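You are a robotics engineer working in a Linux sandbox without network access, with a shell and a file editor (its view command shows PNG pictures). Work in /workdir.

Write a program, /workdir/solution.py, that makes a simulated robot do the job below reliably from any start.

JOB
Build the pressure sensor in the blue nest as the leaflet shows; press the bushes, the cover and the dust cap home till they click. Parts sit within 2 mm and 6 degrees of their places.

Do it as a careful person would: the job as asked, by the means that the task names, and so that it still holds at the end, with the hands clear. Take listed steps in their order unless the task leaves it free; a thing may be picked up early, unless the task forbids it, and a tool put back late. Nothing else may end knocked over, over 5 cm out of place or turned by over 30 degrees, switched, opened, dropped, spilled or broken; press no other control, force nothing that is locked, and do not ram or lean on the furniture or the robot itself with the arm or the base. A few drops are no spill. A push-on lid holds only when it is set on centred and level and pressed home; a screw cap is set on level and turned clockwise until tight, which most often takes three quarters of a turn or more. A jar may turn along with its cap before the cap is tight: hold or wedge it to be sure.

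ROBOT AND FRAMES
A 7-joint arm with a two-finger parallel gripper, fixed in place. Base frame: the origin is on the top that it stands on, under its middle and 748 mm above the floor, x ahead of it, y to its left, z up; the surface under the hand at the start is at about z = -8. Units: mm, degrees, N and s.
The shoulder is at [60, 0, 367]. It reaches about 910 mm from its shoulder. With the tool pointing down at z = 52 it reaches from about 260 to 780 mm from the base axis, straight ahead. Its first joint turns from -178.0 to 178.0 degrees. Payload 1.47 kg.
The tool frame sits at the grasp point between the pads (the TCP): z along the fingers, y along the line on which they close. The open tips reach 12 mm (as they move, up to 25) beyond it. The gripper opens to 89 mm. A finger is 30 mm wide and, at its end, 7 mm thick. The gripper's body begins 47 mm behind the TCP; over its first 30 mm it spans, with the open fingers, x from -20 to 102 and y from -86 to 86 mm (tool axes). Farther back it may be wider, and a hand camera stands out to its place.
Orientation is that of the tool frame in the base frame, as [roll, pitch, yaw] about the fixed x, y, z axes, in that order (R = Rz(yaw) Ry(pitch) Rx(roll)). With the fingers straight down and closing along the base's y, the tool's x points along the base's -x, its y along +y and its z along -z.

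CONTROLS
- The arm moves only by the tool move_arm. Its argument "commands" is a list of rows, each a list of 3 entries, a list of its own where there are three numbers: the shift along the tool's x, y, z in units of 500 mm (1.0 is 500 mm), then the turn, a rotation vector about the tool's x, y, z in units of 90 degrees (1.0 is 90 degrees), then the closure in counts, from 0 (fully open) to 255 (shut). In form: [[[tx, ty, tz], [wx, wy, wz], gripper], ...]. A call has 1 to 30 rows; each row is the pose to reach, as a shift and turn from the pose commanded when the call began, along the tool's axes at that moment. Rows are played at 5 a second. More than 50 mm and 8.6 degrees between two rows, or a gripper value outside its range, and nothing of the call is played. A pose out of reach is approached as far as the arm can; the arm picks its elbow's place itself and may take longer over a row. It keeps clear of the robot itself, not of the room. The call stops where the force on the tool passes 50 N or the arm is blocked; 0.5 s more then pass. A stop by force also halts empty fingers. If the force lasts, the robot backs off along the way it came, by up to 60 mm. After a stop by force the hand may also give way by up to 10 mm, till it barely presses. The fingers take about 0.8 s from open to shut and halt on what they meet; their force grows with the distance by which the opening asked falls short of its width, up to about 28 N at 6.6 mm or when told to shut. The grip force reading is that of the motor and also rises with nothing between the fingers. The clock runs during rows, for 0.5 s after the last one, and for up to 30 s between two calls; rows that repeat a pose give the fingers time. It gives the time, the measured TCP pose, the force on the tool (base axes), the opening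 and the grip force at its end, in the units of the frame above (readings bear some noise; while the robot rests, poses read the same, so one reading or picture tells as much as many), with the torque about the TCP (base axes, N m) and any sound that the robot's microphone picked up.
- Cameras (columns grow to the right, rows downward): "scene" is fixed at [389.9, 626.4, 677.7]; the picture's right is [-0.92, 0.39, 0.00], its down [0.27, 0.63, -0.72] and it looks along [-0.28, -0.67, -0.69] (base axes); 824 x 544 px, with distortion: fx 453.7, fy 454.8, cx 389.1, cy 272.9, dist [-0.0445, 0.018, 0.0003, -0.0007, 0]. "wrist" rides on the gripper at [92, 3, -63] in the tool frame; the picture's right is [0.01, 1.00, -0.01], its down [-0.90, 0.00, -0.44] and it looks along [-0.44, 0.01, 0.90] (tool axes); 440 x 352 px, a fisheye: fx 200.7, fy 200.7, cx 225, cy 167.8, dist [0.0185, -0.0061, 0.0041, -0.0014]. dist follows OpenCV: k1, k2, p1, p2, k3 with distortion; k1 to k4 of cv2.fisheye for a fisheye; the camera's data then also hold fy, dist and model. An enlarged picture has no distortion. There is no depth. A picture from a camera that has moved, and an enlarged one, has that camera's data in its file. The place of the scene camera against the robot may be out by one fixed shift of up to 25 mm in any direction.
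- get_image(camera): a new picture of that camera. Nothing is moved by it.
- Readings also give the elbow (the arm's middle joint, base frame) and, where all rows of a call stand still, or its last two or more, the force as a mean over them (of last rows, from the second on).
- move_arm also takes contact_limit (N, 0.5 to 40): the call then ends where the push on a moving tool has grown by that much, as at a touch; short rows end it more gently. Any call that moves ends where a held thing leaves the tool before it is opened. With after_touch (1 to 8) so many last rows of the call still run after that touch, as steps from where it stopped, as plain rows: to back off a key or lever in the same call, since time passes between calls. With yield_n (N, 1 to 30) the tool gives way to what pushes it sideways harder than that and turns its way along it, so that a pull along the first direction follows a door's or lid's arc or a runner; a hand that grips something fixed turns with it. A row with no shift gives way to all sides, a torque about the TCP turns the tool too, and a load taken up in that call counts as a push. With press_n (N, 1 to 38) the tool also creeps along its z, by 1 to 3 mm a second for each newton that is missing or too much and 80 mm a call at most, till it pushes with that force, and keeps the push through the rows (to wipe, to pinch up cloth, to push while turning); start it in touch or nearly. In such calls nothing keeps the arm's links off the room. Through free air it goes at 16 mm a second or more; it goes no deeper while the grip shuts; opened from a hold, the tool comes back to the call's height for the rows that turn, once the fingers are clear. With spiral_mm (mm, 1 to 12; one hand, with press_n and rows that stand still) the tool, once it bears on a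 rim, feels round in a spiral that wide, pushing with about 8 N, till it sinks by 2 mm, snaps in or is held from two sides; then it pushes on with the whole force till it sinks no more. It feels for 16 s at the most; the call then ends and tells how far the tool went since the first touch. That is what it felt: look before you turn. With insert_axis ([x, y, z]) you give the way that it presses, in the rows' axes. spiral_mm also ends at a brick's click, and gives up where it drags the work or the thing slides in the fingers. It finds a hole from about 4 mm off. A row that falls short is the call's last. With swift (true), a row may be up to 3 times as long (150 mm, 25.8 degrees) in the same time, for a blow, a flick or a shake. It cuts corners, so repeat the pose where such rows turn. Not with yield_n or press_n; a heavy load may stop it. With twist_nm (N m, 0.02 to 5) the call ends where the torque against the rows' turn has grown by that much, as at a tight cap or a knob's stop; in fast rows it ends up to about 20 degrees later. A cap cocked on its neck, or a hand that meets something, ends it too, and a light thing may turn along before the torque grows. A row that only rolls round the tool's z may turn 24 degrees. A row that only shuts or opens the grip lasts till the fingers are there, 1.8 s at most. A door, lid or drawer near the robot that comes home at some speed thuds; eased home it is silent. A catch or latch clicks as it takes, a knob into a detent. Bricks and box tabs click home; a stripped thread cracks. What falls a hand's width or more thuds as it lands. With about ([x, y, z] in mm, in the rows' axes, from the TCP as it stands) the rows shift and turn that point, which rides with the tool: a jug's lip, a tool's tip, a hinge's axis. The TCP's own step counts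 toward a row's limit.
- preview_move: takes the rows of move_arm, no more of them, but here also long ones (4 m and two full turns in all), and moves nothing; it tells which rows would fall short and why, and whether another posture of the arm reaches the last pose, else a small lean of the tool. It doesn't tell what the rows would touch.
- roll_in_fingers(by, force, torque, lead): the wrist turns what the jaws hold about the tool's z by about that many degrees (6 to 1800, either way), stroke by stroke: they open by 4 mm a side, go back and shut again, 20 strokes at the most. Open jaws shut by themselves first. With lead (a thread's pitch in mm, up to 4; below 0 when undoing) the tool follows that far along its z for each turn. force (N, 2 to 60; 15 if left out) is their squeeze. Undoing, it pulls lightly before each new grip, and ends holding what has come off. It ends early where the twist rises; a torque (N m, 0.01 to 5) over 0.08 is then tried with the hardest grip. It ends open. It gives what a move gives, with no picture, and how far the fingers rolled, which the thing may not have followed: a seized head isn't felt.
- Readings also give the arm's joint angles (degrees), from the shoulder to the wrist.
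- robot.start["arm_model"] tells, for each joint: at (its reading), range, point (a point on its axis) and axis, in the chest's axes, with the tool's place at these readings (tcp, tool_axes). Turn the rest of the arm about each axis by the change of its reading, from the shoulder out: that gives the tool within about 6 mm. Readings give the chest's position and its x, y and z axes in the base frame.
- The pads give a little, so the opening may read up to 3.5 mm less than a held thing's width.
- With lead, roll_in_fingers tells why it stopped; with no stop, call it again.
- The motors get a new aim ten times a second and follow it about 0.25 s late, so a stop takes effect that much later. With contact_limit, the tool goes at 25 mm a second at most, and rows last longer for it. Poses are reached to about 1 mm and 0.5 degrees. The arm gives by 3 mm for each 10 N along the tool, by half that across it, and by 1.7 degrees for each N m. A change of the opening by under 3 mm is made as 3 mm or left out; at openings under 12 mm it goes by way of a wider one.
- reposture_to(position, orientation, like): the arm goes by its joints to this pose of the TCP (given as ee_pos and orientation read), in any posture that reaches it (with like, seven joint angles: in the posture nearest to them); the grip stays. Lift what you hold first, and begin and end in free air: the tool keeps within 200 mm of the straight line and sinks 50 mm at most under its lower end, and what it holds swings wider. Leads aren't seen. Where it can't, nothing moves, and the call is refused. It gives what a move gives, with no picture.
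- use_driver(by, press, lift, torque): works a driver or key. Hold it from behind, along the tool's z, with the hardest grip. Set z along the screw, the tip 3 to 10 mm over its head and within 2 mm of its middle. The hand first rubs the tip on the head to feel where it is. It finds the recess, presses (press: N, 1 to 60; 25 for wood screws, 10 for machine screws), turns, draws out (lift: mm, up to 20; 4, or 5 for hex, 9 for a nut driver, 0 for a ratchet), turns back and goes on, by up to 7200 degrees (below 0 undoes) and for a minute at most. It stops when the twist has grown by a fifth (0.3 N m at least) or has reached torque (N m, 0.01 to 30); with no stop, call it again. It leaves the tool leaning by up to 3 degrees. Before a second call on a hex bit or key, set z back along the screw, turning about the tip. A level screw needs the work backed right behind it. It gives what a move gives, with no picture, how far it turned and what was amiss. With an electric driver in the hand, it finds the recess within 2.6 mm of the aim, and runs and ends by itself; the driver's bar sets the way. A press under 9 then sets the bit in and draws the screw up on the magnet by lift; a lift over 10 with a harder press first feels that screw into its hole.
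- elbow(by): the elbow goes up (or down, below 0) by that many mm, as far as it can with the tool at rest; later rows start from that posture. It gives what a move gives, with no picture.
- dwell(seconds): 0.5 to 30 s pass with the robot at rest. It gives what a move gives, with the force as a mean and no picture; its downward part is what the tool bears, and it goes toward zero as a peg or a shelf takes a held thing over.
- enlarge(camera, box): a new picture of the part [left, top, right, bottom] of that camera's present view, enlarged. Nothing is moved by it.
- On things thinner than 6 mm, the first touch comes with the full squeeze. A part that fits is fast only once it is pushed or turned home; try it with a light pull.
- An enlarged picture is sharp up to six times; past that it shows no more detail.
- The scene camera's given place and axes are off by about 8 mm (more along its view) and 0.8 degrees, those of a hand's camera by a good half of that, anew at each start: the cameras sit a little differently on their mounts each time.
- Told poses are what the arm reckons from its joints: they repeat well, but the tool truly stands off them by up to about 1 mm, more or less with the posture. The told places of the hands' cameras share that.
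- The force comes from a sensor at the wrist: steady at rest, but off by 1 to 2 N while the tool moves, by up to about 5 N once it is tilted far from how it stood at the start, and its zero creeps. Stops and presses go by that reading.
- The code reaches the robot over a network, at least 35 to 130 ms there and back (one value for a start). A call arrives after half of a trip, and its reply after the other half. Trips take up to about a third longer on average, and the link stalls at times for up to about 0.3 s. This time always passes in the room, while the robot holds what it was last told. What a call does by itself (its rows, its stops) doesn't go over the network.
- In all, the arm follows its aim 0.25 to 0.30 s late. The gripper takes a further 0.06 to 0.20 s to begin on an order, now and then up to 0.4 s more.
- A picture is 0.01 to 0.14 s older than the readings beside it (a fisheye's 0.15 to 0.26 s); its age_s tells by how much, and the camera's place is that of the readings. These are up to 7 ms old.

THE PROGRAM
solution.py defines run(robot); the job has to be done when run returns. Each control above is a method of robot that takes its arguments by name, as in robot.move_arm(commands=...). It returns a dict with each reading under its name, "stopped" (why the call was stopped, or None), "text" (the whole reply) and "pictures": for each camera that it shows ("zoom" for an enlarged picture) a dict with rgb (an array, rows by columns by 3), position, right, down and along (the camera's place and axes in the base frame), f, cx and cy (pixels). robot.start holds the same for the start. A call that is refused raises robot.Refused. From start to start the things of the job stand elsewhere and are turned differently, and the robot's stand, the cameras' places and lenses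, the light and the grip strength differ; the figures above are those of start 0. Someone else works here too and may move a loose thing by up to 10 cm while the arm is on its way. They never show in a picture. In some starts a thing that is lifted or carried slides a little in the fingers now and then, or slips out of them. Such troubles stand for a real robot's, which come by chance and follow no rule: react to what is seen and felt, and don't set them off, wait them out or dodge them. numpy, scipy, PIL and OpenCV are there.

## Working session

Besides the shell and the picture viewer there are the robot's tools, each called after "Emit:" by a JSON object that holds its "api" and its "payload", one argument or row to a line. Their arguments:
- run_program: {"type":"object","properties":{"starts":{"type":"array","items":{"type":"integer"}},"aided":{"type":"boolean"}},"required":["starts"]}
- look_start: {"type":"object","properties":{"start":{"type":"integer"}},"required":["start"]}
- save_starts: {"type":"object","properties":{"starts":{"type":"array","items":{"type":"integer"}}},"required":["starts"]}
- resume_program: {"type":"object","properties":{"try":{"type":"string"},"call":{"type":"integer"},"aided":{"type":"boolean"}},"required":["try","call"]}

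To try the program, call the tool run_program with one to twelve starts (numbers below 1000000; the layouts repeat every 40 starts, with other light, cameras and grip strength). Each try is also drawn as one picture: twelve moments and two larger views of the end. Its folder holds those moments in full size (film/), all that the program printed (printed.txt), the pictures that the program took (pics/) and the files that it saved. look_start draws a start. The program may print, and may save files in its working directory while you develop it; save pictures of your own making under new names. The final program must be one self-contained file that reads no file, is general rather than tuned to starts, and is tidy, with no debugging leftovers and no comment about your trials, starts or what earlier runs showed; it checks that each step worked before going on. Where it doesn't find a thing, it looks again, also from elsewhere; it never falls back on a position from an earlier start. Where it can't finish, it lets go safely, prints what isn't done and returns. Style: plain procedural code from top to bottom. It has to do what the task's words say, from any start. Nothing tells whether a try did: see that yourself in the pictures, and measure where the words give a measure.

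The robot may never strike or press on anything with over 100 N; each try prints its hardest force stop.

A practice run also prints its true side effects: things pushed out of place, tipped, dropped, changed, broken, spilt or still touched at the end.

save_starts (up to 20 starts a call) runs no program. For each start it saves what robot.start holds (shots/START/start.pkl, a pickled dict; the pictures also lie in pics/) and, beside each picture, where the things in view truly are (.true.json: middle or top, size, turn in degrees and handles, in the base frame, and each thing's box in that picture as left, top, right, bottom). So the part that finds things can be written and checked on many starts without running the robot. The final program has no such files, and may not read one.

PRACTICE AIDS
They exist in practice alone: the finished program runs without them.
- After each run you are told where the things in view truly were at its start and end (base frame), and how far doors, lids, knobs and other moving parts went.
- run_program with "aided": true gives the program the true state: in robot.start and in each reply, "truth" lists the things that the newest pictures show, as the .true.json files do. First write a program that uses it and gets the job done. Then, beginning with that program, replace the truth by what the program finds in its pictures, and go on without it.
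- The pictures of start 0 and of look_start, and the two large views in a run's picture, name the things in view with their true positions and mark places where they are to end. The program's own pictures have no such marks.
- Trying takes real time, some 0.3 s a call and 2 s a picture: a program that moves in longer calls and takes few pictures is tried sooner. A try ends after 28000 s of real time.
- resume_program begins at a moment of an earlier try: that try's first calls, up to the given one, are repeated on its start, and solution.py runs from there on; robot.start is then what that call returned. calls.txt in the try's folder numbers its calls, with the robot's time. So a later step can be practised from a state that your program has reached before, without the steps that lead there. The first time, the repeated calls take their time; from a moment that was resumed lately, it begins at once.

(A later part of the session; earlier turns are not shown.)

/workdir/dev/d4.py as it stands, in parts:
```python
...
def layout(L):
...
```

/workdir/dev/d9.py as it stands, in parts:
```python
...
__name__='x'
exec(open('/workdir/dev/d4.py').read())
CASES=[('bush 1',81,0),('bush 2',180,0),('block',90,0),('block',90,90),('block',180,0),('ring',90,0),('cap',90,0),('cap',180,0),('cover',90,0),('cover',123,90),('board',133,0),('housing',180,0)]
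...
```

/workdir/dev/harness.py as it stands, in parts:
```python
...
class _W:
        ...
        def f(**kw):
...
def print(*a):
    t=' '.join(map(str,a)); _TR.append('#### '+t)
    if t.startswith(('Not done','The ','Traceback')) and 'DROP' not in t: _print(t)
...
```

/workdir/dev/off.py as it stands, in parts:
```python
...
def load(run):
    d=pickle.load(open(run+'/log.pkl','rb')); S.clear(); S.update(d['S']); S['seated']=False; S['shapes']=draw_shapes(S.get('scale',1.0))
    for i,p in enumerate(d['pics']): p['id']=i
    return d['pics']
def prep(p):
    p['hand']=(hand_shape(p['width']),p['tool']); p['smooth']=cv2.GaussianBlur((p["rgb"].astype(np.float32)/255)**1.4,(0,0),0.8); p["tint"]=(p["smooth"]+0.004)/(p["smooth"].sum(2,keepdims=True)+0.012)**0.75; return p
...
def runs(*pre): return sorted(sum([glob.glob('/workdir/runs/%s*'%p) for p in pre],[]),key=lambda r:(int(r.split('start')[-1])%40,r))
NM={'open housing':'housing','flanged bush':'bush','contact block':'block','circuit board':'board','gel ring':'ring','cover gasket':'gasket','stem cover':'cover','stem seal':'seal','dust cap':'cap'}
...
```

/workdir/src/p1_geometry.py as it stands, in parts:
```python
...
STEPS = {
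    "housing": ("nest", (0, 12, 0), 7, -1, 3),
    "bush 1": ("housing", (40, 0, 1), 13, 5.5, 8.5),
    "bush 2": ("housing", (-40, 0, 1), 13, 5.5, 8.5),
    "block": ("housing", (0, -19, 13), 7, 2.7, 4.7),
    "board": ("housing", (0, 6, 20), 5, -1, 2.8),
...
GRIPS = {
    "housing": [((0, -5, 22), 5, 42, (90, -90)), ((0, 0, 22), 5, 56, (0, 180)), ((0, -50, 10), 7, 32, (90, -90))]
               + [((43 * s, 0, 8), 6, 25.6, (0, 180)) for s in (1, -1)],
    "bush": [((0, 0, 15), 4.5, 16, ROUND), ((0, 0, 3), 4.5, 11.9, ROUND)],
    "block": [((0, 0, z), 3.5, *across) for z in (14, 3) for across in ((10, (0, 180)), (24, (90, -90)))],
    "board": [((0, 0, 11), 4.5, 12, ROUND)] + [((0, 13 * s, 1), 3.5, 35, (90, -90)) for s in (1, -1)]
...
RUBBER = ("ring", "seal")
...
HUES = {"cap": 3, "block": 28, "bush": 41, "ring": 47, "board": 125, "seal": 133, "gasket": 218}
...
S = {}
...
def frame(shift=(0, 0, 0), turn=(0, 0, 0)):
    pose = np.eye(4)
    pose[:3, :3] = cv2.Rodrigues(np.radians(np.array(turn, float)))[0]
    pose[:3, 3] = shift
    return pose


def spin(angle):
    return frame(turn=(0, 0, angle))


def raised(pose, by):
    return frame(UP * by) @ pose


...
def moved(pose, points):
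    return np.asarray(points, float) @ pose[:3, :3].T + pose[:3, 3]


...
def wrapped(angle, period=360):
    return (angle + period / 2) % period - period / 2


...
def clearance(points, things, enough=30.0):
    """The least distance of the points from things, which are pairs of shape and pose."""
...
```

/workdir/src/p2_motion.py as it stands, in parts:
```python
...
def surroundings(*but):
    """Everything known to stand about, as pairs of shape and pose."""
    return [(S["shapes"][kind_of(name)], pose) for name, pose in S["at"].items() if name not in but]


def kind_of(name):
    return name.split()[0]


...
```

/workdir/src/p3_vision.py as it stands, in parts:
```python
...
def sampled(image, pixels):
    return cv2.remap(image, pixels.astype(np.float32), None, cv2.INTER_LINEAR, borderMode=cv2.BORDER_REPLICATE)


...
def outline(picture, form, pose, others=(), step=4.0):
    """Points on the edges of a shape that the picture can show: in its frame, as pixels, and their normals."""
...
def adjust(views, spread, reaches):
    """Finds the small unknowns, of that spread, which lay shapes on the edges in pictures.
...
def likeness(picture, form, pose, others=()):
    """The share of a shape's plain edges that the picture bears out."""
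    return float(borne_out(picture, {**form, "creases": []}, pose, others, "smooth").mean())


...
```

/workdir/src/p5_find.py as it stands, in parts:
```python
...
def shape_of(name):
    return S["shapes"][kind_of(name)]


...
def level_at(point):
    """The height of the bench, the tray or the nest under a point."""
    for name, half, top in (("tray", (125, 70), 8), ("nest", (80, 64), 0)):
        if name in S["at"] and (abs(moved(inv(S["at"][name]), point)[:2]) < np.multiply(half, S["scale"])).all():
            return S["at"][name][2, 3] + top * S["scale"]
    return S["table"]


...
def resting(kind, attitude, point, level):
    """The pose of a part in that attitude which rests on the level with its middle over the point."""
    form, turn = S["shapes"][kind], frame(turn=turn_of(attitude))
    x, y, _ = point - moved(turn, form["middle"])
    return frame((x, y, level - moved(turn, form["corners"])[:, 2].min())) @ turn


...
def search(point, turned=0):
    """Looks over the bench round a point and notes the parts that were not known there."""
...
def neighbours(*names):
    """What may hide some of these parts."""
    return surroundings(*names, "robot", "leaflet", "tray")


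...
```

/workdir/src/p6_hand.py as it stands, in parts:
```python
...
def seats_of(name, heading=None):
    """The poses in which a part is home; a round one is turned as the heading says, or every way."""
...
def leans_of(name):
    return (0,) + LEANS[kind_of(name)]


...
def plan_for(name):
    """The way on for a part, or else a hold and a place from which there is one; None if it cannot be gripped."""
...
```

View /workdir/view/s.png

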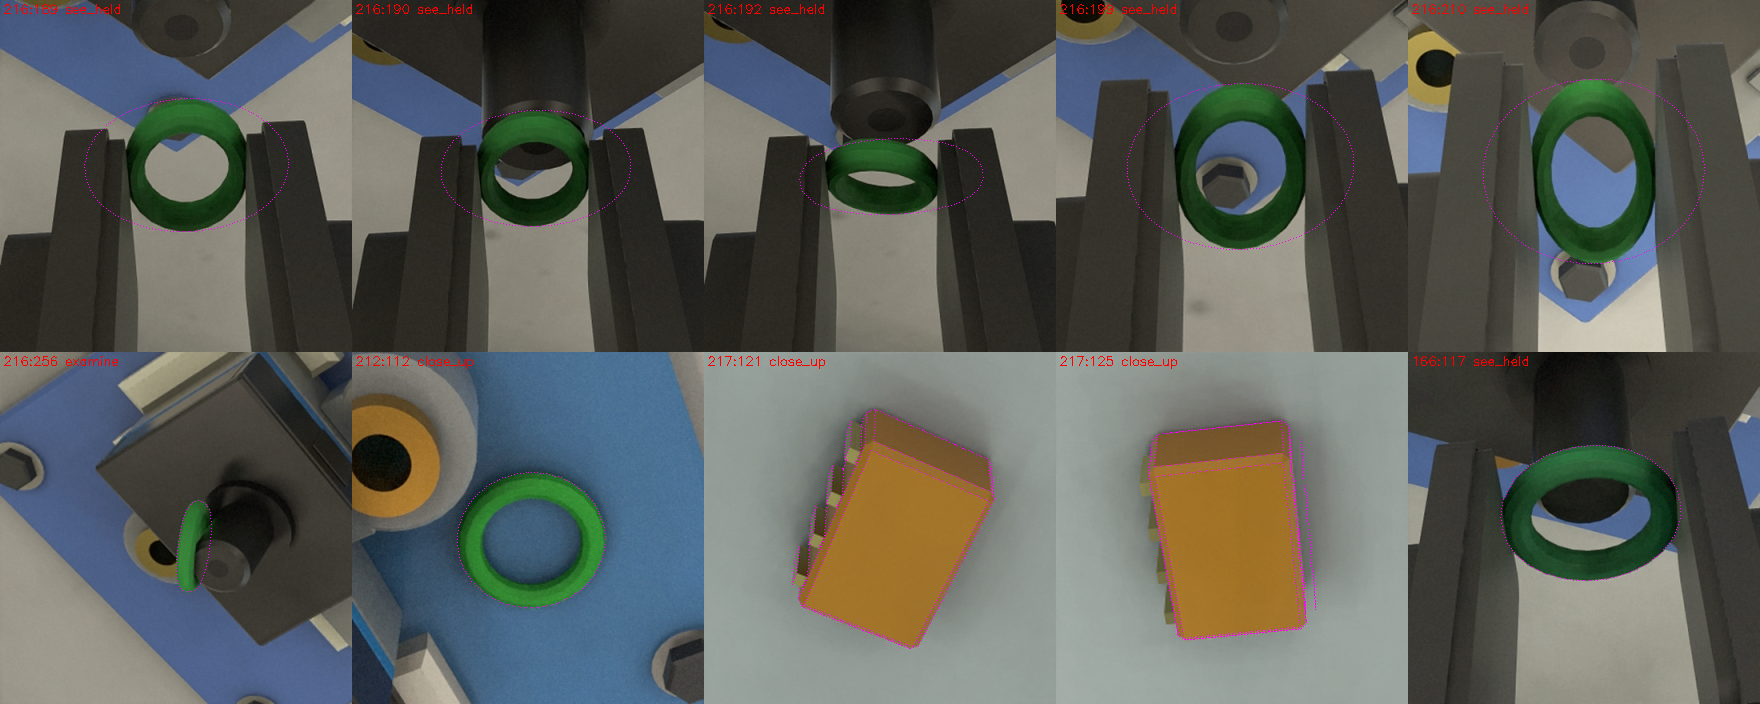

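```bash
cd /workdir && cat > /tmp/t3.py <<'EOF'
exec(open('/workdir/dev/off.py').read())
for r in runs('053','044','043','042_start103'):
  P=load(r)
  for p in P:
    if p['tag']=='see_held' and p['held'] in RUBBER:
        w=GRIPS[p['held']][0][2]*S['scale']
        if p['width']>w-2: continue
        prep(p); g=p['grasp']; form=shape_of(p['held']); mid=moved(g,form['middle']); S['mount']=p['mount']
        place=lambda u: p['tool']@frame(mid+(u[0],u[1],0))@np.diag([1.04+u[2],p['width']/w+u[3],1,1])@frame(-mid)@g
        u=adjust([(p,form,place,[p['hand']])],(2,1,.05,.05),(14,10,6,4,3,2))
        print(r[-3:],p['id'],p['held'],round(p['width']/w,3),u.round(3),round(likeness(p,form,place(u)),2))
EOF
python3 /tmp/t3.py; grep -B3 "at grip.*15.63" runs/053_start217/trace.txt | cut -c1-190; cat > dev/d5.py <<'EOF'
# planner on parts dropped at the nest: d5.py N kinds...
import sys; A=sys.argv[1:]; __name__='x'
exec(open('/workdir/dev/d4.py').read())
rng=np.random.default_rng(1)
for name in A[1:]:
    name=name.replace('_',' '); k=kind_of(name); bad=[]; t0=time.time()
    for n in range(int(A[0])):
        layout(int(rng.integers(40)))
        for o in STEPS:
            if o==name: break
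            S['at'][o]=seats_of(o)[0]; S['done'].append(o)
        form=shape_of(name); C=form['corners']; pts=np.vstack([C]+[(C+C[rng.permutation(len(C))])/2 for _ in range(8)])
        while True:
            p=moved(S['at']['nest'],np.r_[rng.uniform(-1,1,2)*(105,90),0]); a=rng.choice({'bush':(81,81,180),'block':(90,),'cap':(0,90,180),'ring':(0,0,90)}.get(k,leans_of(name)))
            lv=level_at(p); loc=moved(inv(S['at']['housing']),p)
            if abs(loc[0])<18 and abs(loc[1])<25: lv=S['at']['housing'][2,3]+S['scale']*(38.6 if 'cover' in S['done'] else 21.6 if 'board' in S['done'] else 20)
            M=resting(k,spin(rng.uniform(0,360))@frame(turn=(a,0,0)),p,lv)
            if clearance(moved(raised(M,.3),pts),surroundings(name),1)>0 and clearance(np.vstack([moved(q,f['corners']) for f,q in surroundings(name)]),[(form,raised(M,.3))],1)>0: break
        S['at'][name]=M; S['tried']=[]
        if plan_for(name) is None: bad.append((int(a),*moved(inv(S['at']['nest']),p)[:2].round().astype(int).tolist()))
    print(name,len(bad),bad,round(time.time()-t0),flush=True)
EOF
(timeout 560 python3 dev/d5.py 25 seal block > /tmp/a.txt 2>&1 & timeout 560 python3 dev/d5.py 25 ring bush_2 > /tmp/b.txt 2>&1; wait; cat /tmp/a.txt /tmp/b.txt)
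```

```text
208 181 seal 0.627 [-0.6  -0.52 -0.04  0.01] 1.0
208 182 seal 0.627 [ 0.06 -0.04 -0.04  0.01] 0.97
216 189 seal 0.616 [ 0.6   1.06 -0.05  0.03] 0.83
216 190 seal 0.616 [ 0.2  -0.31 -0.1   0.01] 0.92
216 192 seal 0.616 [ 1.01  0.53 -0.12  0.06] 0.45
216 194 seal 0.616 [-0.03 -1.22 -0.05 -0.03] 0.42
216 199 seal 0.596 [ 0.09  1.07 -0.05  0.04] 0.8
216 200 seal 0.596 [ 1.09 -0.2  -0.06 -0.02] 0.49
216 202 seal 0.616 [ 1.69  0.37 -0.06  0.01] 0.45
216 210 seal 0.572 [-0.4   0.46 -0.03  0.03] 0.86
216 211 seal 0.572 [-0.04  0.03 -0.04  0.01] 0.78
216 213 seal 0.572 [ 0.11 -0.07 -0.09 -0.01] 0.74
216 215 seal 0.572 [-0.63  0.32  0.01  0.07] 0.59
####   see [122] 0.92 lean 89.7 err [-0.8  1.1  0.1] tilt 90
526 1209.3 mov [433.1, 122.6, 43.8] [179.8, -59.5, -73.2] F[1.2, -0.1, 0.0] w34.3 g0.0 j[48, 45, -5, 119, -53, 66, 162]   
527 1211.4 mov [437.4, 104.9, 33.0] [179.7, -59.4, -73.2] F[1.3, -0.3, 0.3] w34.3 g0.0 j[47, 46, -6, 120, -55, 63, 163] {'contact_limit': 4} stopped in row 7: the force on the tool changed b
####   at grip [1.3, -0.3, 0.3] 15.63 slant 60
seal 2 [(0, -54, 65), (0, -53, -9)] 135
block 5 [(90, 62, -84), (90, 6, 80), (90, 40, 82), (90, -37, 79), (90, 94, 53)] 49
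ring 0 [] 82
bush 2 3 [(81, -63, 14), (81, -46, -11), (81, -90, 18)] 137
```

```bash
cd /workdir && python3 - <<'EOF'
import glob,re,collections,numpy as np
C=collections.defaultdict(collections.Counter)
for r in sorted(glob.glob('runs/04[125]*')+glob.glob('runs/05[13]*')):
    T=open(r+'/trace.txt').read(); k=1+float(re.search(r'CAL .*?\] \[.* (\S+) *\] \[',T).group(1))
    for s in re.split(r'#### == STEP ',T)[1:]:
        for seg in s.split('misfit'):
            m=re.search(r'slant (\d+).*?grip (\S+) ',seg,re.S)
            if m and '  down' in seg: C[s.split()[0]][round(float(m.group(2))/k),round(int(m.group(1)),-1),'sp'*('  spiral' in seg)+'D'*(seg.count('  down')>1)]+=1
for n,c in C.items(): print(n,sorted(c.items()))
EOF
cat > /tmp/t4.py <<'EOF'
exec(open('/workdir/dev/off.py').read())
import collections,re
D=collections.defaultdict(list)
for r in runs('053','051','045'):
  P=load(r); T=open(r+'/trace.txt').read()
  for p in P:
    if p['tag'] in('close_up','examine') and 'fit' in p and kind_of(p['fit'][0]) in HUES:
        k=kind_of(p['fit'][0]); pose=p['fit'][1]; form=shape_of(k)
        if float(re.search(r'see \[%d\] (\S+)'%p['id'],T).group(1))<.5: continue
        e=min([norm(t['centre']-moved(pose,form['middle'])) for t in p['truth'] or [] if NM.get(t['name'])==k]+[99])
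        prep(p); S['mount']=p['mount']; S['at']=p['at']
        _,px,n=outline(p,form,pose,[p['hand']]+neighbours(p['fit'][0]))
        if not len(px): continue
        h,s,v=cv2.split(cv2.cvtColor(sampled(p['smooth'],px+np.array([-3*n,3*n])),cv2.COLOR_RGB2HSV))
        q=np.percentile((s*(abs(wrapped(h-HUES[k]))<45)).max(0),70)
        D[k,e<8].append((round(float(q),2),r[-3:]+':%d'%p['id']))
        for a in('smooth','tint'): p.pop(a)
for k,v in sorted(D.items()): v.sort(); print(k,len(v),v[:5],v[-3:] if not k[1] else '')
EOF
python3 /tmp/t4.py
```

```text
housing [((26, 10, ''), 1), ((42, 0, ''), 23), ((42, 0, 'sp'), 2), ((42, 10, ''), 4), ((42, 20, ''), 1), ((56, 0, ''), 15), ((56, 10, ''), 4), ((56, 20, 'spD'), 1)]
bush [((16, 0, ''), 82), ((16, 0, 'sp'), 7), ((16, 10, ''), 7), ((16, 20, ''), 5)]
block [((10, 0, ''), 23), ((10, 0, 'sp'), 6), ((10, 10, 'D'), 1), ((10, 20, ''), 2), ((10, 20, 'spD'), 1), ((24, 0, ''), 13), ((24, 0, 'sp'), 3), ((24, 20, ''), 1), ((24, 20, 'sp'), 1)]
board [((12, 0, ''), 38), ((12, 0, 'sp'), 2), ((12, 20, ''), 2), ((12, 20, 'sp'), 1), ((12, 30, ''), 1)]
ring [((19, 0, ''), 41), ((19, 0, 'D'), 3)]
gasket [((4, 0, ''), 38), ((4, 10, ''), 2), ((4, 20, ''), 3), ((4, 30, ''), 1)]
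cover [((15, 0, ''), 24), ((15, 0, 'sp'), 5), ((15, 10, ''), 3), ((15, 10, 'sp'), 1), ((15, 20, ''), 3), ((50, 0, ''), 4), ((50, 10, ''), 1)]
seal [((24, 0, ''), 36), ((24, 0, 'D'), 2), ((24, 10, ''), 3), ((24, 10, 'D'), 1)]
cap [((20, 0, ''), 29), ((20, 0, 'sp'), 5), ((20, 10, ''), 3), ((20, 20, ''), 3), ((20, 20, 'sp'), 1)]
('block', False) 29 [(0.0, '213:69'), (0.25, '215:76'), (0.26, '214:62'), (0.26, '215:80'), (0.29, '215:100')] [(0.84, '213:145'), (0.84, '213:148'), (0.92, '127:121')]
('block', np.True_) 243 [(0.71, '115:18'), (0.72, '115:48'), (0.72, '115:49'), (0.75, '115:53'), (0.8, '212:57')] 
('board', np.False_) 61 [(0.0, '212:65'), (0.0, '212:66'), (0.64, '211:82'), (0.68, '164:134'), (0.68, '164:138')] [(0.8, '164:99'), (0.81, '164:91'), (0.82, '164:59')]
('board', np.True_) 154 [(0.41, '197:57'), (0.44, '216:11'), (0.45, '210:151'), (0.47, '191:19'), (0.48, '115:59')] 
('bush', np.False_) 5 [(0.0, '205:67'), (0.0, '212:34'), (0.0, '216:56'), (0.17, '216:85'), (0.21, '214:41')] [(0.0, '216:56'), (0.17, '216:85'), (0.21, '214:41')]
('bush', np.True_) 461 [(0.63, '217:73'), (0.65, '217:55'), (0.66, '167:15'), (0.66, '167:31'), (0.66, '217:17')] 
('cap', False) 2 [(0.0, '210:209'), (0.78, '216:373')] [(0.0, '210:209'), (0.78, '216:373')]
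('cap', np.True_) 201 [(0.74, '217:16'), (0.76, '217:53'), (0.77, '211:165'), (0.78, '205:15'), (0.78, '211:164')] 
('gasket', np.False_) 4 [(0.0, '211:103'), (0.0, '211:104'), (0.49, '211:100'), (0.65, '211:99')] [(0.0, '211:104'), (0.49, '211:100'), (0.65, '211:99')]
('gasket', np.True_) 189 [(0.68, '140:13'), (0.68, '140:90'), (0.69, '140:97'), (0.7, '140:89'), (0.7, '213:12')] 
('ring', np.False_) 4 [(0.0, '208:116'), (0.93, '210:165'), (0.93, '210:166'), (0.94, '210:164')] [(0.93, '210:165'), (0.93, '210:166'), (0.94, '210:164')]
('ring', np.True_) 131 [(0.76, '115:15'), (0.77, '197:14'), (0.78, '115:67'), (0.78, '167:14'), (0.79, '162:15')] 
('seal', np.False_) 12 [(0.0, '216:204'), (0.0, '216:217'), (0.0, '216:261'), (0.75, '216:269'), (0.77, '216:264')] [(0.81, '216:268'), (0.81, '216:289'), (0.82, '216:293')]
('seal', np.True_) 162 [(0.65, '140:109'), (0.65, '167:88'), (0.65, '167:89'), (0.66, '140:108'), (0.66, '163:99')] 
```

```bash
cd /workdir && wc -l src/*.py && cat src/p1*.py src/p2*.py
```

```text
  323 src/p1_geometry.py
  160 src/p2_motion.py
  215 src/p3_vision.py
  131 src/p4_survey.py
  271 src/p5_find.py
  507 src/p6_hand.py
 1607 total
"""Builds the PS-60 pressure sensor in the blue nest.

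Lengths are in mm and angles in degrees; a pose is a 4 x 4 matrix, in the base
frame unless said otherwise.  The drawings of the parts are nominal; their
common scale is measured on the nest.
"""
import functools
import itertools

import cv2
import numpy as np
from numpy.linalg import inv, norm
from scipy.optimize import least_squares
from scipy.spatial import ConvexHull
from scipy.spatial.transform import Rotation

SHOULDER = np.array([60.0, 0.0, 0.0])
UP = np.array([0.0, 0.0, 1.0])
WIDE = 88.8
LIFT = 52
# How far the arm gives, upward and away from its shoulder, for each newton that it pushes down.
GIVE_UP, GIVE_OUT = 0.35, 0.19

# The leaflet's steps: each part, what it sits on, its seat there, and three heights over that seat: where the
# part begins to enter, how low the fingers can take it, and how low it has to be before they may let go.
STEPS = {
    "housing": ("nest", (0, 12, 0), 7, -1, 3),
    "bush 1": ("housing", (40, 0, 1), 13, 5.5, 8.5),
    "bush 2": ("housing", (-40, 0, 1), 13, 5.5, 8.5),
    "block": ("housing", (0, -19, 13), 7, 2.7, 4.7),
    "board": ("housing", (0, 6, 20), 5, -1, 2.8),
    "ring": ("board", (0, 0, 1.6), 13, 2.2, 10),
    "gasket": ("housing", (0, 0, 16), 9, 9.6, 11),
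    "cover": ("housing", (0, 0, 20), 5, -1, 3),
    "seal": ("cover", (0, 0, 22.6), 23.4, 18, 22.4),
    "cap": ("cover", (0, 0, 33), 13, -1, 9),
}
ROUND = tuple(range(0, 360, 15))
# The ways to grip each part: the spot, how far the fingertips go past it, the width there, the hand's headings.
GRIPS = {
    "housing": [((0, -5, 22), 5, 42, (90, -90)), ((0, 0, 22), 5, 56, (0, 180)), ((0, -50, 10), 7, 32, (90, -90))]
               + [((43 * s, 0, 8), 6, 25.6, (0, 180)) for s in (1, -1)],
    "bush": [((0, 0, 15), 4.5, 16, ROUND), ((0, 0, 3), 4.5, 11.9, ROUND)],
    "block": [((0, 0, z), 3.5, *across) for z in (14, 3) for across in ((10, (0, 180)), (24, (90, -90)))],
    "board": [((0, 0, 11), 4.5, 12, ROUND)] + [((0, 13 * s, 1), 3.5, 35, (90, -90)) for s in (1, -1)]
             + [((13 * s, 0, 1), 3.5, 36, (0, 180)) for s in (1, -1)],
    "ring": [((0, 0, 5.5), 3, 19, ROUND)],
    "gasket": [((0, 30.2 * s, 3), 3, 3.6, (0, 180)) for s in (1, -1)]
              + [((23.2 * s, y, 3), 3, 3.6, (90, -90)) for y in (7, -7, 21, -21) for s in (1, -1)],
    "cover": [((0, 0, 13), 7, 50, (90, -90)), ((0, 0, 34), 9, 15, ROUND), ((0, 0, 13), 7, 64, (0, 180))],
    "seal": [((0, 0, 2), 3, 24, ROUND)],
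    "cap": [((0, 0, z), 6, 20.4, ROUND) for z in (11, 4)],
}
# The pushes that take each part home: the height over its seat at which the fingertips end, their opening,
# their headings, and the greatest force.
PUSHES = {
    "housing": [(20, 0, (90, -90), 8)],
    "bush": [(17, 0, ROUND, 45)],
    "block": [(18.4, 0, ROUND, 12)],
    "board": [(14.6, 0, ROUND, 5)],
    "ring": [(8, 14, ROUND, 19)],
    "gasket": [(4, 45.3, (90, -90), 42)],
    "cover": [(46, 0, ROUND, 45)],
    "seal": [(23.4, 0, ROUND, 42), (4, 16.8, ROUND, 42)],
    "cap": [(16, 0, ROUND, 45)],
}
CLICKING = ("bush", "cover", "cap")
RUBBER = ("ring", "seal")
# The least turn about its upright after which a part looks the same; 0 for round ones.
PERIODS = {"housing": 360, "bush": 0, "block": 180, "board": 360, "ring": 0, "gasket": 180, "cover": 180,
           "seal": 0, "cap": 0}
# The leans at which a part may come to rest after a tumble.
LEANS = {"housing": (90, 180), "bush": (81, 180), "block": (90, 180), "board": (134, 180), "ring": (90,),
         "gasket": (), "cover": (90, 133), "seal": (), "cap": (90, 180)}
# The lean from which each part still settles back on its base.
SLACKS = {"housing": 25, "bush": 10, "block": 14, "board": 40, "ring": 45, "gasket": 40, "cover": 25, "seal": 40,
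          "cap": 24}
# The hues of the coloured parts; the others are dark grey.
HUES = {"cap": 3, "block": 28, "bush": 41, "ring": 47, "board": 125, "seal": 133, "gasket": 218}
# Where the kitting tray holds the soft parts.
STANDS = {"ring": (2, -42, 15), "seal": (52, -42, 15), "gasket": (80, 30, 15)}

# How freely a fit may shift and turn a part that need not rest on a level.
FREE = (2, 2, 3, 4, 4, 4)

# What is known of the robot and the bench during a run.
S = {}


# ---------------------------------------------------------------- poses

def frame(shift=(0, 0, 0), turn=(0, 0, 0)):
    pose = np.eye(4)
    pose[:3, :3] = cv2.Rodrigues(np.radians(np.array(turn, float)))[0]
    pose[:3, 3] = shift
    return pose


def spin(angle):
    return frame(turn=(0, 0, angle))


def raised(pose, by):
    return frame(UP * by) @ pose


def backed(tool, by):
    return tool @ frame(-UP * by)


def tool_frame(point, heading, tilt=0.0):
    """Fingers down, camera toward the heading; a tilt swings the fingers that way."""
    return frame(point, (0, 0, heading)) @ frame(turn=(180, 0, 0)) @ frame(turn=(0, tilt, 0))


def moved(pose, points):
    return np.asarray(points, float) @ pose[:3, :3].T + pose[:3, 3]


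def turn_of(pose):
    return Rotation.from_matrix(pose[:3, :3]).as_rotvec(degrees=True)


def bearing(vector):
    return np.degrees(np.arctan2(vector[1], vector[0]))


def lean(pose):
    return np.degrees(np.arccos(np.clip(pose[2, 2], -1, 1)))


def wrapped(angle, period=360):
    return (angle + period / 2) % period - period / 2


def polar(radius, angle, height):
    return SHOULDER + moved(spin(angle), (radius, 0, height))


def radius_of(point):
    return norm((point - SHOULDER)[:2])


# ---------------------------------------------------------------- shapes

def rectangle(x0, x1, y0, y1, z, inset=0.0):
    x0, x1 = min(x0, x1) + inset, max(x0, x1) - inset
    y0, y1 = min(y0, y1) + inset, max(y0, y1) - inset
    return np.array([[x0, y0, z], [x1, y0, z], [x1, y1, z], [x0, y1, z]], float)


def circle(x, y, radius, z):
    a = np.arange(32) * np.pi / 16
    return np.column_stack([x + 1.003 * radius * np.cos(a), y + 1.003 * radius * np.sin(a), z + 0 * a])


def box(x0, x1, y0, y1, z0, z1, chamfer=0.0):
    """A box with its top edges chamfered."""
    levels = {(z0, 0.0), (z1 - chamfer, 0.0), (z1, chamfer)}
    return np.vstack([rectangle(x0, x1, y0, y1, z, inset) for z, inset in sorted(levels)])


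def brick(x0, x1, y0, y1, z0, z1, chamfer):
    """A box with all its edges chamfered."""
    corners = box(x0, x1, y0, y1, z0, z1)
    inward = np.sign(corners.mean(0) - corners) * chamfer
    return np.vstack([corners + inward * (1 - axis) for axis in np.eye(3)])


def faces_of(solid):
    """The six flat faces of a brick, as loops."""
    faces = [solid[solid[:, axis] == end(solid[:, axis])] for axis in range(3) for end in (min, max)]
    return [np.unique(face, axis=0)[[0, 1, 3, 2]] for face in faces]


def lathe(x, y, *profile):
    return np.vstack([circle(x, y, radius, z) for radius, z in profile])


def fence(inner, outer, z0, z1, chamfer):
    """The four walls round a rectangle."""
    return ([brick(s * inner[0], s * outer[0], -outer[1], outer[1], z0, z1, chamfer) for s in (1, -1)]
            + [brick(1 - outer[0], outer[0] - 1, s * inner[1], s * outer[1], z0, z1, chamfer) for s in (1, -1)])


def shape(solids, loops=(), fillers=(), creases=(), scale=1.0):
    """Convex solids, whose outlines show, loops of further edges, fillers that only hide, and loops that may show."""
    bodies = [body * scale for body in list(solids) + list(fillers)]
    corners = np.vstack(bodies)
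    return {"solids": bodies[:len(solids)],
            "fillers": bodies[len(solids):],
            "loops": [loop * scale for loop in loops],
            "creases": [loop * scale for loop in creases],
            "planes": [np.unique(ConvexHull(body).equations.round(4), axis=0) for body in bodies],
            "balls": [(body.mean(0), norm(body - body.mean(0), axis=1).max()) for body in bodies],
            "layer": "smooth",
            "corners": corners,
            "middle": (corners.min(0) + corners.max(0)) / 2,
            "size": np.ptp(corners, axis=0).max()}


def joined(things):
    """One shape for several, which are pairs of shape and pose."""
    bodies = [[moved(pose, body) for form, pose in things for body in form[key]]
              for key in ("solids", "loops", "fillers", "creases")]
    return {**shape(*bodies), "layer": things[0][0]["layer"]}


def draw_shapes(scale):
    sides = (1, -1)
    guides = [(-22, 22, 44.5, 54.4), (-13, 13, -56.4, -46.5)]
    guides += [(s * 25.5, s * 35.4, 29, 43) for s in sides] + [(s * 16.5, s * 26.4, -44, -26) for s in sides]
    bolts = [(67 * s, 51 * t) for s in sides for t in sides]
    row = (-1.5, -0.5, 0.5, 1.5)
    block = brick(-12, 12, -5, 5, 0, 17, 0.8)
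    contacts = [(6 * i - 0.85, 6 * i + 0.85, -3.55, 3.55) for i in row]
    arc = np.radians(np.arange(-90, 91, 18))
    drawings = {
        "nest": ([box(-80, 80, -64, 64, -11, 0, 1.5)] + [box(*g, 0, 7, 1.9) for g in guides]
                 + [lathe(x, y, (7.3, 0), (7.3, 2)) for x, y in bolts],
                 [rectangle(*g, 7, 1.9) for g in guides],
                 [lathe(x, y, (6.5, 0), (6.5, 7.5)) for x, y in bolts]),
        "tray": ([box(-125, 125, -70, 70, 0, 8, 1)] + [box(49, 111, y - 3, y + 3, 8, 15, 1) for y in (8, 52)]
                 + [lathe(x, -42, (3, 8), (3, 18)) for x in (-98, -48)],
                 [], [lathe(x, -42, (r, 8), (r, 15)) for x, r in ((2, 8.7), (52, 11))]),
        "housing": ([brick(-25, 25, -32, 32, 0, 16, 0.3), brick(-16, 16, -58, -30, 0, 16, 0.5)]
                    + fence((18.7, 25.7), (21, 28), 15.5, 25, 0.5)
                    + [lathe(s * 40, 0, (13, 0), (13, 13)) for s in sides]
                    + [lathe(s * 12, 18, (1.5, 20), (1.5, 24.4), (0.9, 25)) for s in sides],
                    [circle(s * 40, 0, 6.2, 13.2) for s in sides]
                    + [rectangle(-12.35, 12.35, -24.35, -13.65, 20), rectangle(-25, 25, -32, 32, 15.9, 0.1)]
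                    + [circle(s * 40, 0, 12, 14) for s in sides],
                    [box(-20, 20, -27, 27, 16, 20), box(-34, 34, -11, 11, 0, 13)]),
        "bush": ([lathe(0, 0, (4.95, 0), (5.95, 1), (5.95, 14)), lathe(0, 0, (8, 13), (8, 17))],
                 [circle(0, 0, 4.15, 17), circle(0, 0, 8, 17), circle(0, 0, 4.15, 0)], []),
        "block": ([block], [rectangle(*contact, 18.4) for contact in contacts],
                  [box(*contact, 17, 18.4) for contact in contacts],
                  faces_of(block) + [rectangle(*contact, 17) for contact in contacts]),
        "board": ([brick(-17.5, 17.5, -18, 18, 0, 1.6, 0.3), box(-15, -9, -15, -10, 1.6, 2.8),
                   box(10, 14, -14, -11.6, 1.6, 2.6)],
                  [circle(s * 12, 12, 2, 1.6) for s in sides] + [circle(0, 0, 6, 13.6), circle(0, 0, 5, 14.6)]
                  + [rectangle(4 * i - 1.25, 4 * i + 1.25, -17.4, -13, 1.6) for i in row],
                  [lathe(0, 0, (6, 1.6), (6, 13.6), (5, 14.6))]),
        "ring": ([lathe(0, 0, (9.5, 0), (9.5, 8))], [circle(0, 0, r, z) for r in (6.33, 9.5) for z in (0, 8)], []),
        "gasket": (fence((21.35, 28.35), (25, 32), 0, 4, 0.5), [], [],
                   [rectangle(-25, 25, -32, 32, 3.8, inset) for inset in (0.2, 3.45)]),
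        "cover": ([brick(-25, 25, -32, 32, 0, 18.6, 0.7), lathe(0, 0, (11.95, 18.6), (11.95, 21.8), (11.15, 22.6)),
                   lathe(0, 0, (7.47, 22.6), (7.47, 44.8), (6.3, 46))],
                  [circle(0, 0, 6.3, 46)], []),
        "seal": ([lathe(0, 0, *zip(10 + 2 * np.cos(arc), 2 + 2 * np.sin(arc)))], [], []),
        "cap": ([lathe(0, 0, (10.17, 0), (10.17, 15), (9.17, 16))], [circle(0, 0, 9.17, 16), circle(0, 0, 7.8, 0)], []),
    }
    shapes = {name: shape(*drawing, scale=scale) for name, drawing in drawings.items()}
    for kind in HUES:
        shapes[kind]["layer"] = "tint"
    easel = np.array([[x, y, z] for x in (-210, 210) for y, z in ((-97, 0), (35, 267), (97, 0))], float)
    shapes["leaflet"] = shape([easel, box(-900, 900, 130, 200, 0, 900)])
    shapes["robot"] = shape([box(-138, 137, -130, 217, 66, 98), lathe(60, 0, (63, 98), (63, 420)),
                             lathe(-100, 170, (35, 98), (35, 900)), lathe(0, 0, (131, -10), (131, 66))])
    return shapes


def fingertip(width):
    """How far the fingertips reach beyond the TCP at this opening."""
    return np.sqrt(55 ** 2 - (width / 2 - 8.94) ** 2) - 30.04


def hand_boxes(width):
    """Pads, fingers, their ribs and links, the gripper's body and the camera, in the tool frame."""
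    z, y = fingertip(width), width / 2
    finger = [(15, y, y + 2, z - 38, z - 1), (16, y + 2, y + 7, z - 40, z),
              (8, y + 7, y + 14, z - 45, z - 11), (19, y, y + 28, z - 50, z - 33), (19, y, y + 48, -60, z - 48)]
    boxes = [(-x, x, s * y0, s * y1, z0, z1) for x, y0, y1, z0, z1 in finger for s in (1, -1)]
    return boxes + [(-24, 24, -65, 65, -77, -47), (-42, 42, -65, 65, -230, -77), (65, 108, -25, 25, -100, -47)]


def hand_shape(width):
    boxes = [box(*limits) for limits in hand_boxes(width)[:-1]]
    return shape(boxes[:6], fillers=boxes[6:])


@functools.lru_cache(64)
def hand_points(width):
    """Points all over the hand's surface, closest together on the fingers."""
    points = []
    for number, limits in enumerate(hand_boxes(width)):
        step = 2.5 if number < 4 else 5 if number < 6 else 12
        ticks = [np.linspace(a, b, 2 + int(abs(b - a) / step)) for a, b in zip(limits[::2], limits[1::2])]
        grid = np.stack(np.meshgrid(*ticks, indexing="ij"), -1)
        skin = np.ones(grid.shape[:3], bool)
        skin[1:-1, 1:-1, 1:-1] = False
        points.append(grid[skin])
    return np.vstack(points)


def clearance(points, things, enough=30.0):
    """The least distance of the points from things, which are pairs of shape and pose."""
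    least = enough
    for form, pose in things:
        local = moved(inv(pose), points)
        low, high = form["corners"].min(0) - least, form["corners"].max(0) + least
        local = local[((local > low) & (local < high)).all(1)]
        if len(local):
            least = min([least] + [(local @ p[:, :3].T + p[:, 3]).max(1).min() for p in form["planes"]])
    return least


def hidden(points, eye, things):
    """Which of the points the things hide from the eye."""
    gone = np.zeros(len(points), bool)
    for form, pose in things:
        local = moved(inv(pose), points)
        ray = moved(inv(pose), eye) - local
        unit = ray / norm(ray, axis=1)[:, None]
        for planes, (middle, radius) in zip(form["planes"], form["balls"]):
            near = np.flatnonzero(~gone & (norm(np.cross(middle - local, unit), axis=1) < radius))
            height = local[near] @ planes[:, :3].T + planes[:, 3] + 0.12
            slope = ray[near] @ planes[:, :3].T
            cut = -height / np.where(abs(slope) < 1e-9, 1e-9, slope)
            gone[near] = np.where(slope < -1e-9, cut, 0).max(1, initial=0) < np.where(slope >= -1e-9, cut, 1).min(1, initial=1)
    return gone


# ---------------------------------------------------------------- the arm

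def forward(joints):
    """The tool's pose at these joint angles, and a point on and the direction of each axis."""
    arm = S["arm"]
    pose = frame(S["reply"]["chest position"])
    points, axes = [], []
    for axis, point, angle in zip(arm["axis"], arm["point"], np.subtract(joints, arm["at"])):
        points.append(moved(pose, point))
        axes.append(pose[:3, :3] @ axis)
        link = frame(turn=np.multiply(axis, angle))
        link[:3, 3] = point - link[:3, :3] @ point
        pose = pose @ link
    tool = frame(arm["tcp"])
    tool[:3, :3] = np.transpose(arm["tool_axes"])
    return pose @ tool, np.array(points), np.array(axes)


def posture(pose):
    """Joint angles with the elbow up that reach the pose with some room to spare, or None."""
    flange = moved(pose, (0, 0, -247)) - SHOULDER - UP * 367
    if not 150 < norm(flange) < 724:
        return None
    side = bearing(flange)
    joints = np.array([side, 20, 0, 125, 0, 35, wrapped(side - bearing(pose[:3, 1]) - 90)])
    low, high = np.transpose(S["arm"]["range"]) + [[2], [-2]]
    # The elbow stays bent, and the upper arm keeps off the mast.
    low[3], high[0] = 33, 105
    ease = np.array([1, 1, 0.25, 1, 1, 1, 1])
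    for _ in range(30):
        tool, points, axes = forward(joints)
        error = np.r_[pose[:3, 3] - tool[:3, 3], 200 * np.radians(turn_of(pose @ inv(tool)))]
        if norm(error) < 0.3:
            return joints if abs(joints[2]) < 45 else None
        jacobian = np.vstack([np.cross(axes, tool[:3, 3] - points).T, 200 * axes.T]) * ease
        change = np.degrees(ease * (jacobian.T @ np.linalg.solve(jacobian @ jacobian.T + 25 * np.eye(6), error)))
        joints = np.clip(joints + change * min(1, 20 / abs(change).max()), low, high)
    return None


def note(reply):
    S["reply"] = reply
    S["tool"] = frame(reply["ee_pos"], Rotation.from_euler("xyz", reply["orientation"], degrees=True)
                      .as_rotvec(degrees=True))
    S["width"] = reply["gripper_width"]
    S["seated"] = S["seated"] or any(word in str(reply.get("heard")) for word in ("snap", "click"))


def play(poses, **guards):
    """Plays poses as rows and keeps track of the commanded pose.  True if nothing stopped them."""
    rows = []
    for pose in poses:
        step = inv(S["aim"]) @ pose
        rows.append([(step[:3, 3] / 500).tolist(), (turn_of(step) / 90).tolist(), S["closure"]])
    begin = S["aim"][:3, 3]
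    if "press_n" in guards:
        guards["insert_axis"] = (-S["aim"][2, :3]).tolist()
    note(S["robot"].move_arm(commands=rows, **guards))
    stopped = S["reply"]["stopped"]
    S["aim"] = poses[-1].copy()
    if stopped and "row's line" in stopped:
        line = S["aim"][:3, 3] - begin
        S["aim"][:3, 3] = begin + line * ((S["tool"][:3, 3] - begin) @ line) / max(line @ line, 1e-9)
    elif stopped:
        S["aim"] = S["tool"].copy()
    elif "press_n" in guards:
        S["aim"][2, 3] = S["tool"][2, 3] - GIVE_UP * guards["press_n"]
    return not stopped


def glide(goal, step=20.0, **guards):
    """Moves the tool along a straight line, by step mm a row."""
    begin = S["aim"]
    way = inv(begin) @ goal
    count = int(max(norm(way[:3, 3]) / step, norm(turn_of(way)) / 6)) + 1
    poses = [begin @ frame(way[:3, 3] * i / count, turn_of(way) * i / count) for i in range(1, count + 1)]
    return all(play(poses[i:i + 29] + [poses[i:i + 29][-1]], **guards) for i in range(0, count, 29))


def open_to(width):
    closure = int(np.clip(round((WIDE - width) / 0.3485), 0, 255))
    if closure != S["closure"]:
        S["closure"] = closure
        play([S["aim"]] * 2)


def surroundings(*but):
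    """Everything known to stand about, as pairs of shape and pose."""
    return [(S["shapes"][kind_of(name)], pose) for name, pose in S["at"].items() if name not in but]


def kind_of(name):
    return name.split()[0]


def moving_points():
    """The hand and what it holds, in the tool frame."""
    points = hand_points(S["width"])[::3]
    if S["held"]:
        points = np.vstack([points, moved(S["grasp"], S["shapes"][kind_of(S["held"])]["corners"])])
    return points


def room_at(pose, points):
    """The free room round points that ride with the tool."""
    points = moved(pose, points)
    return min(clearance(points, surroundings()), points[:, 2].min() - S["table"] - 12)


def swing_is_free(begin, end, points):
    """Whether the arm gets from one posture to the other with room all the way."""
    count = int(abs(end - begin).max() / 2.5) + 2
    poses = [forward(joints)[0] for joints in np.linspace(begin, end, count)]
    need = min(14, room_at(poses[0], points) - 1, room_at(poses[-1], points) - 1)
    return all(room_at(pose, points) >= need for pose in poses[1:-1])


def swing(goal, joints):
    try:
        note(S["robot"].reposture_to(
            position=goal[:3, 3].tolist(), like=joints.tolist(),
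            orientation=Rotation.from_matrix(goal[:3, :3]).as_euler("xyz", degrees=True).tolist()))
    except S["robot"].Refused:
        return False
    arrived = not S["reply"]["stopped"] and norm(S["tool"][:3, 3] - goal[:3, 3]) < 5
    S["aim"] = (goal if arrived else S["tool"]).copy()
    return arrived


def aloft(pose, height):
    """A pose within reach at that height, as straight over the given one as can be, with its posture."""
    point = pose[:3, 3]
    for margin in range(0, 300, 25):
        above = pose.copy()
        above[:3, 3] = polar(np.clip(radius_of(point), 120 + margin, 850 - margin), bearing(point - SHOULDER),
                             max(point[2], height))
        joints = posture(above)
        if joints is not None:
            return above, joints
    side = bearing(point - SHOULDER)
    above = tool_frame(polar(400, side, max(point[2], height)), side)
    return above, posture(above)


def travel(goal):
    """Takes the hand through free air to the goal, no higher than it has to.  True if it got there."""
    joints = posture(goal)
    if joints is None:
        return False
    points = moving_points()
    for height in (0, 100, 150, 230, 380):
        stops = [aloft(pose, height) for pose in (S["aim"], goal) if pose[2, 3] < height - 5] + [(goal, joints)]
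        postures = [np.array(S["reply"]["joint angles"])] + [stop[1] for stop in stops]
        if all(swing_is_free(a, b, points) for a, b in zip(postures, postures[1:])):
            arrived = all(swing(*stop) for stop in stops)
            if arrived or S["reply"]["stopped"]:
                return arrived
    return False
```

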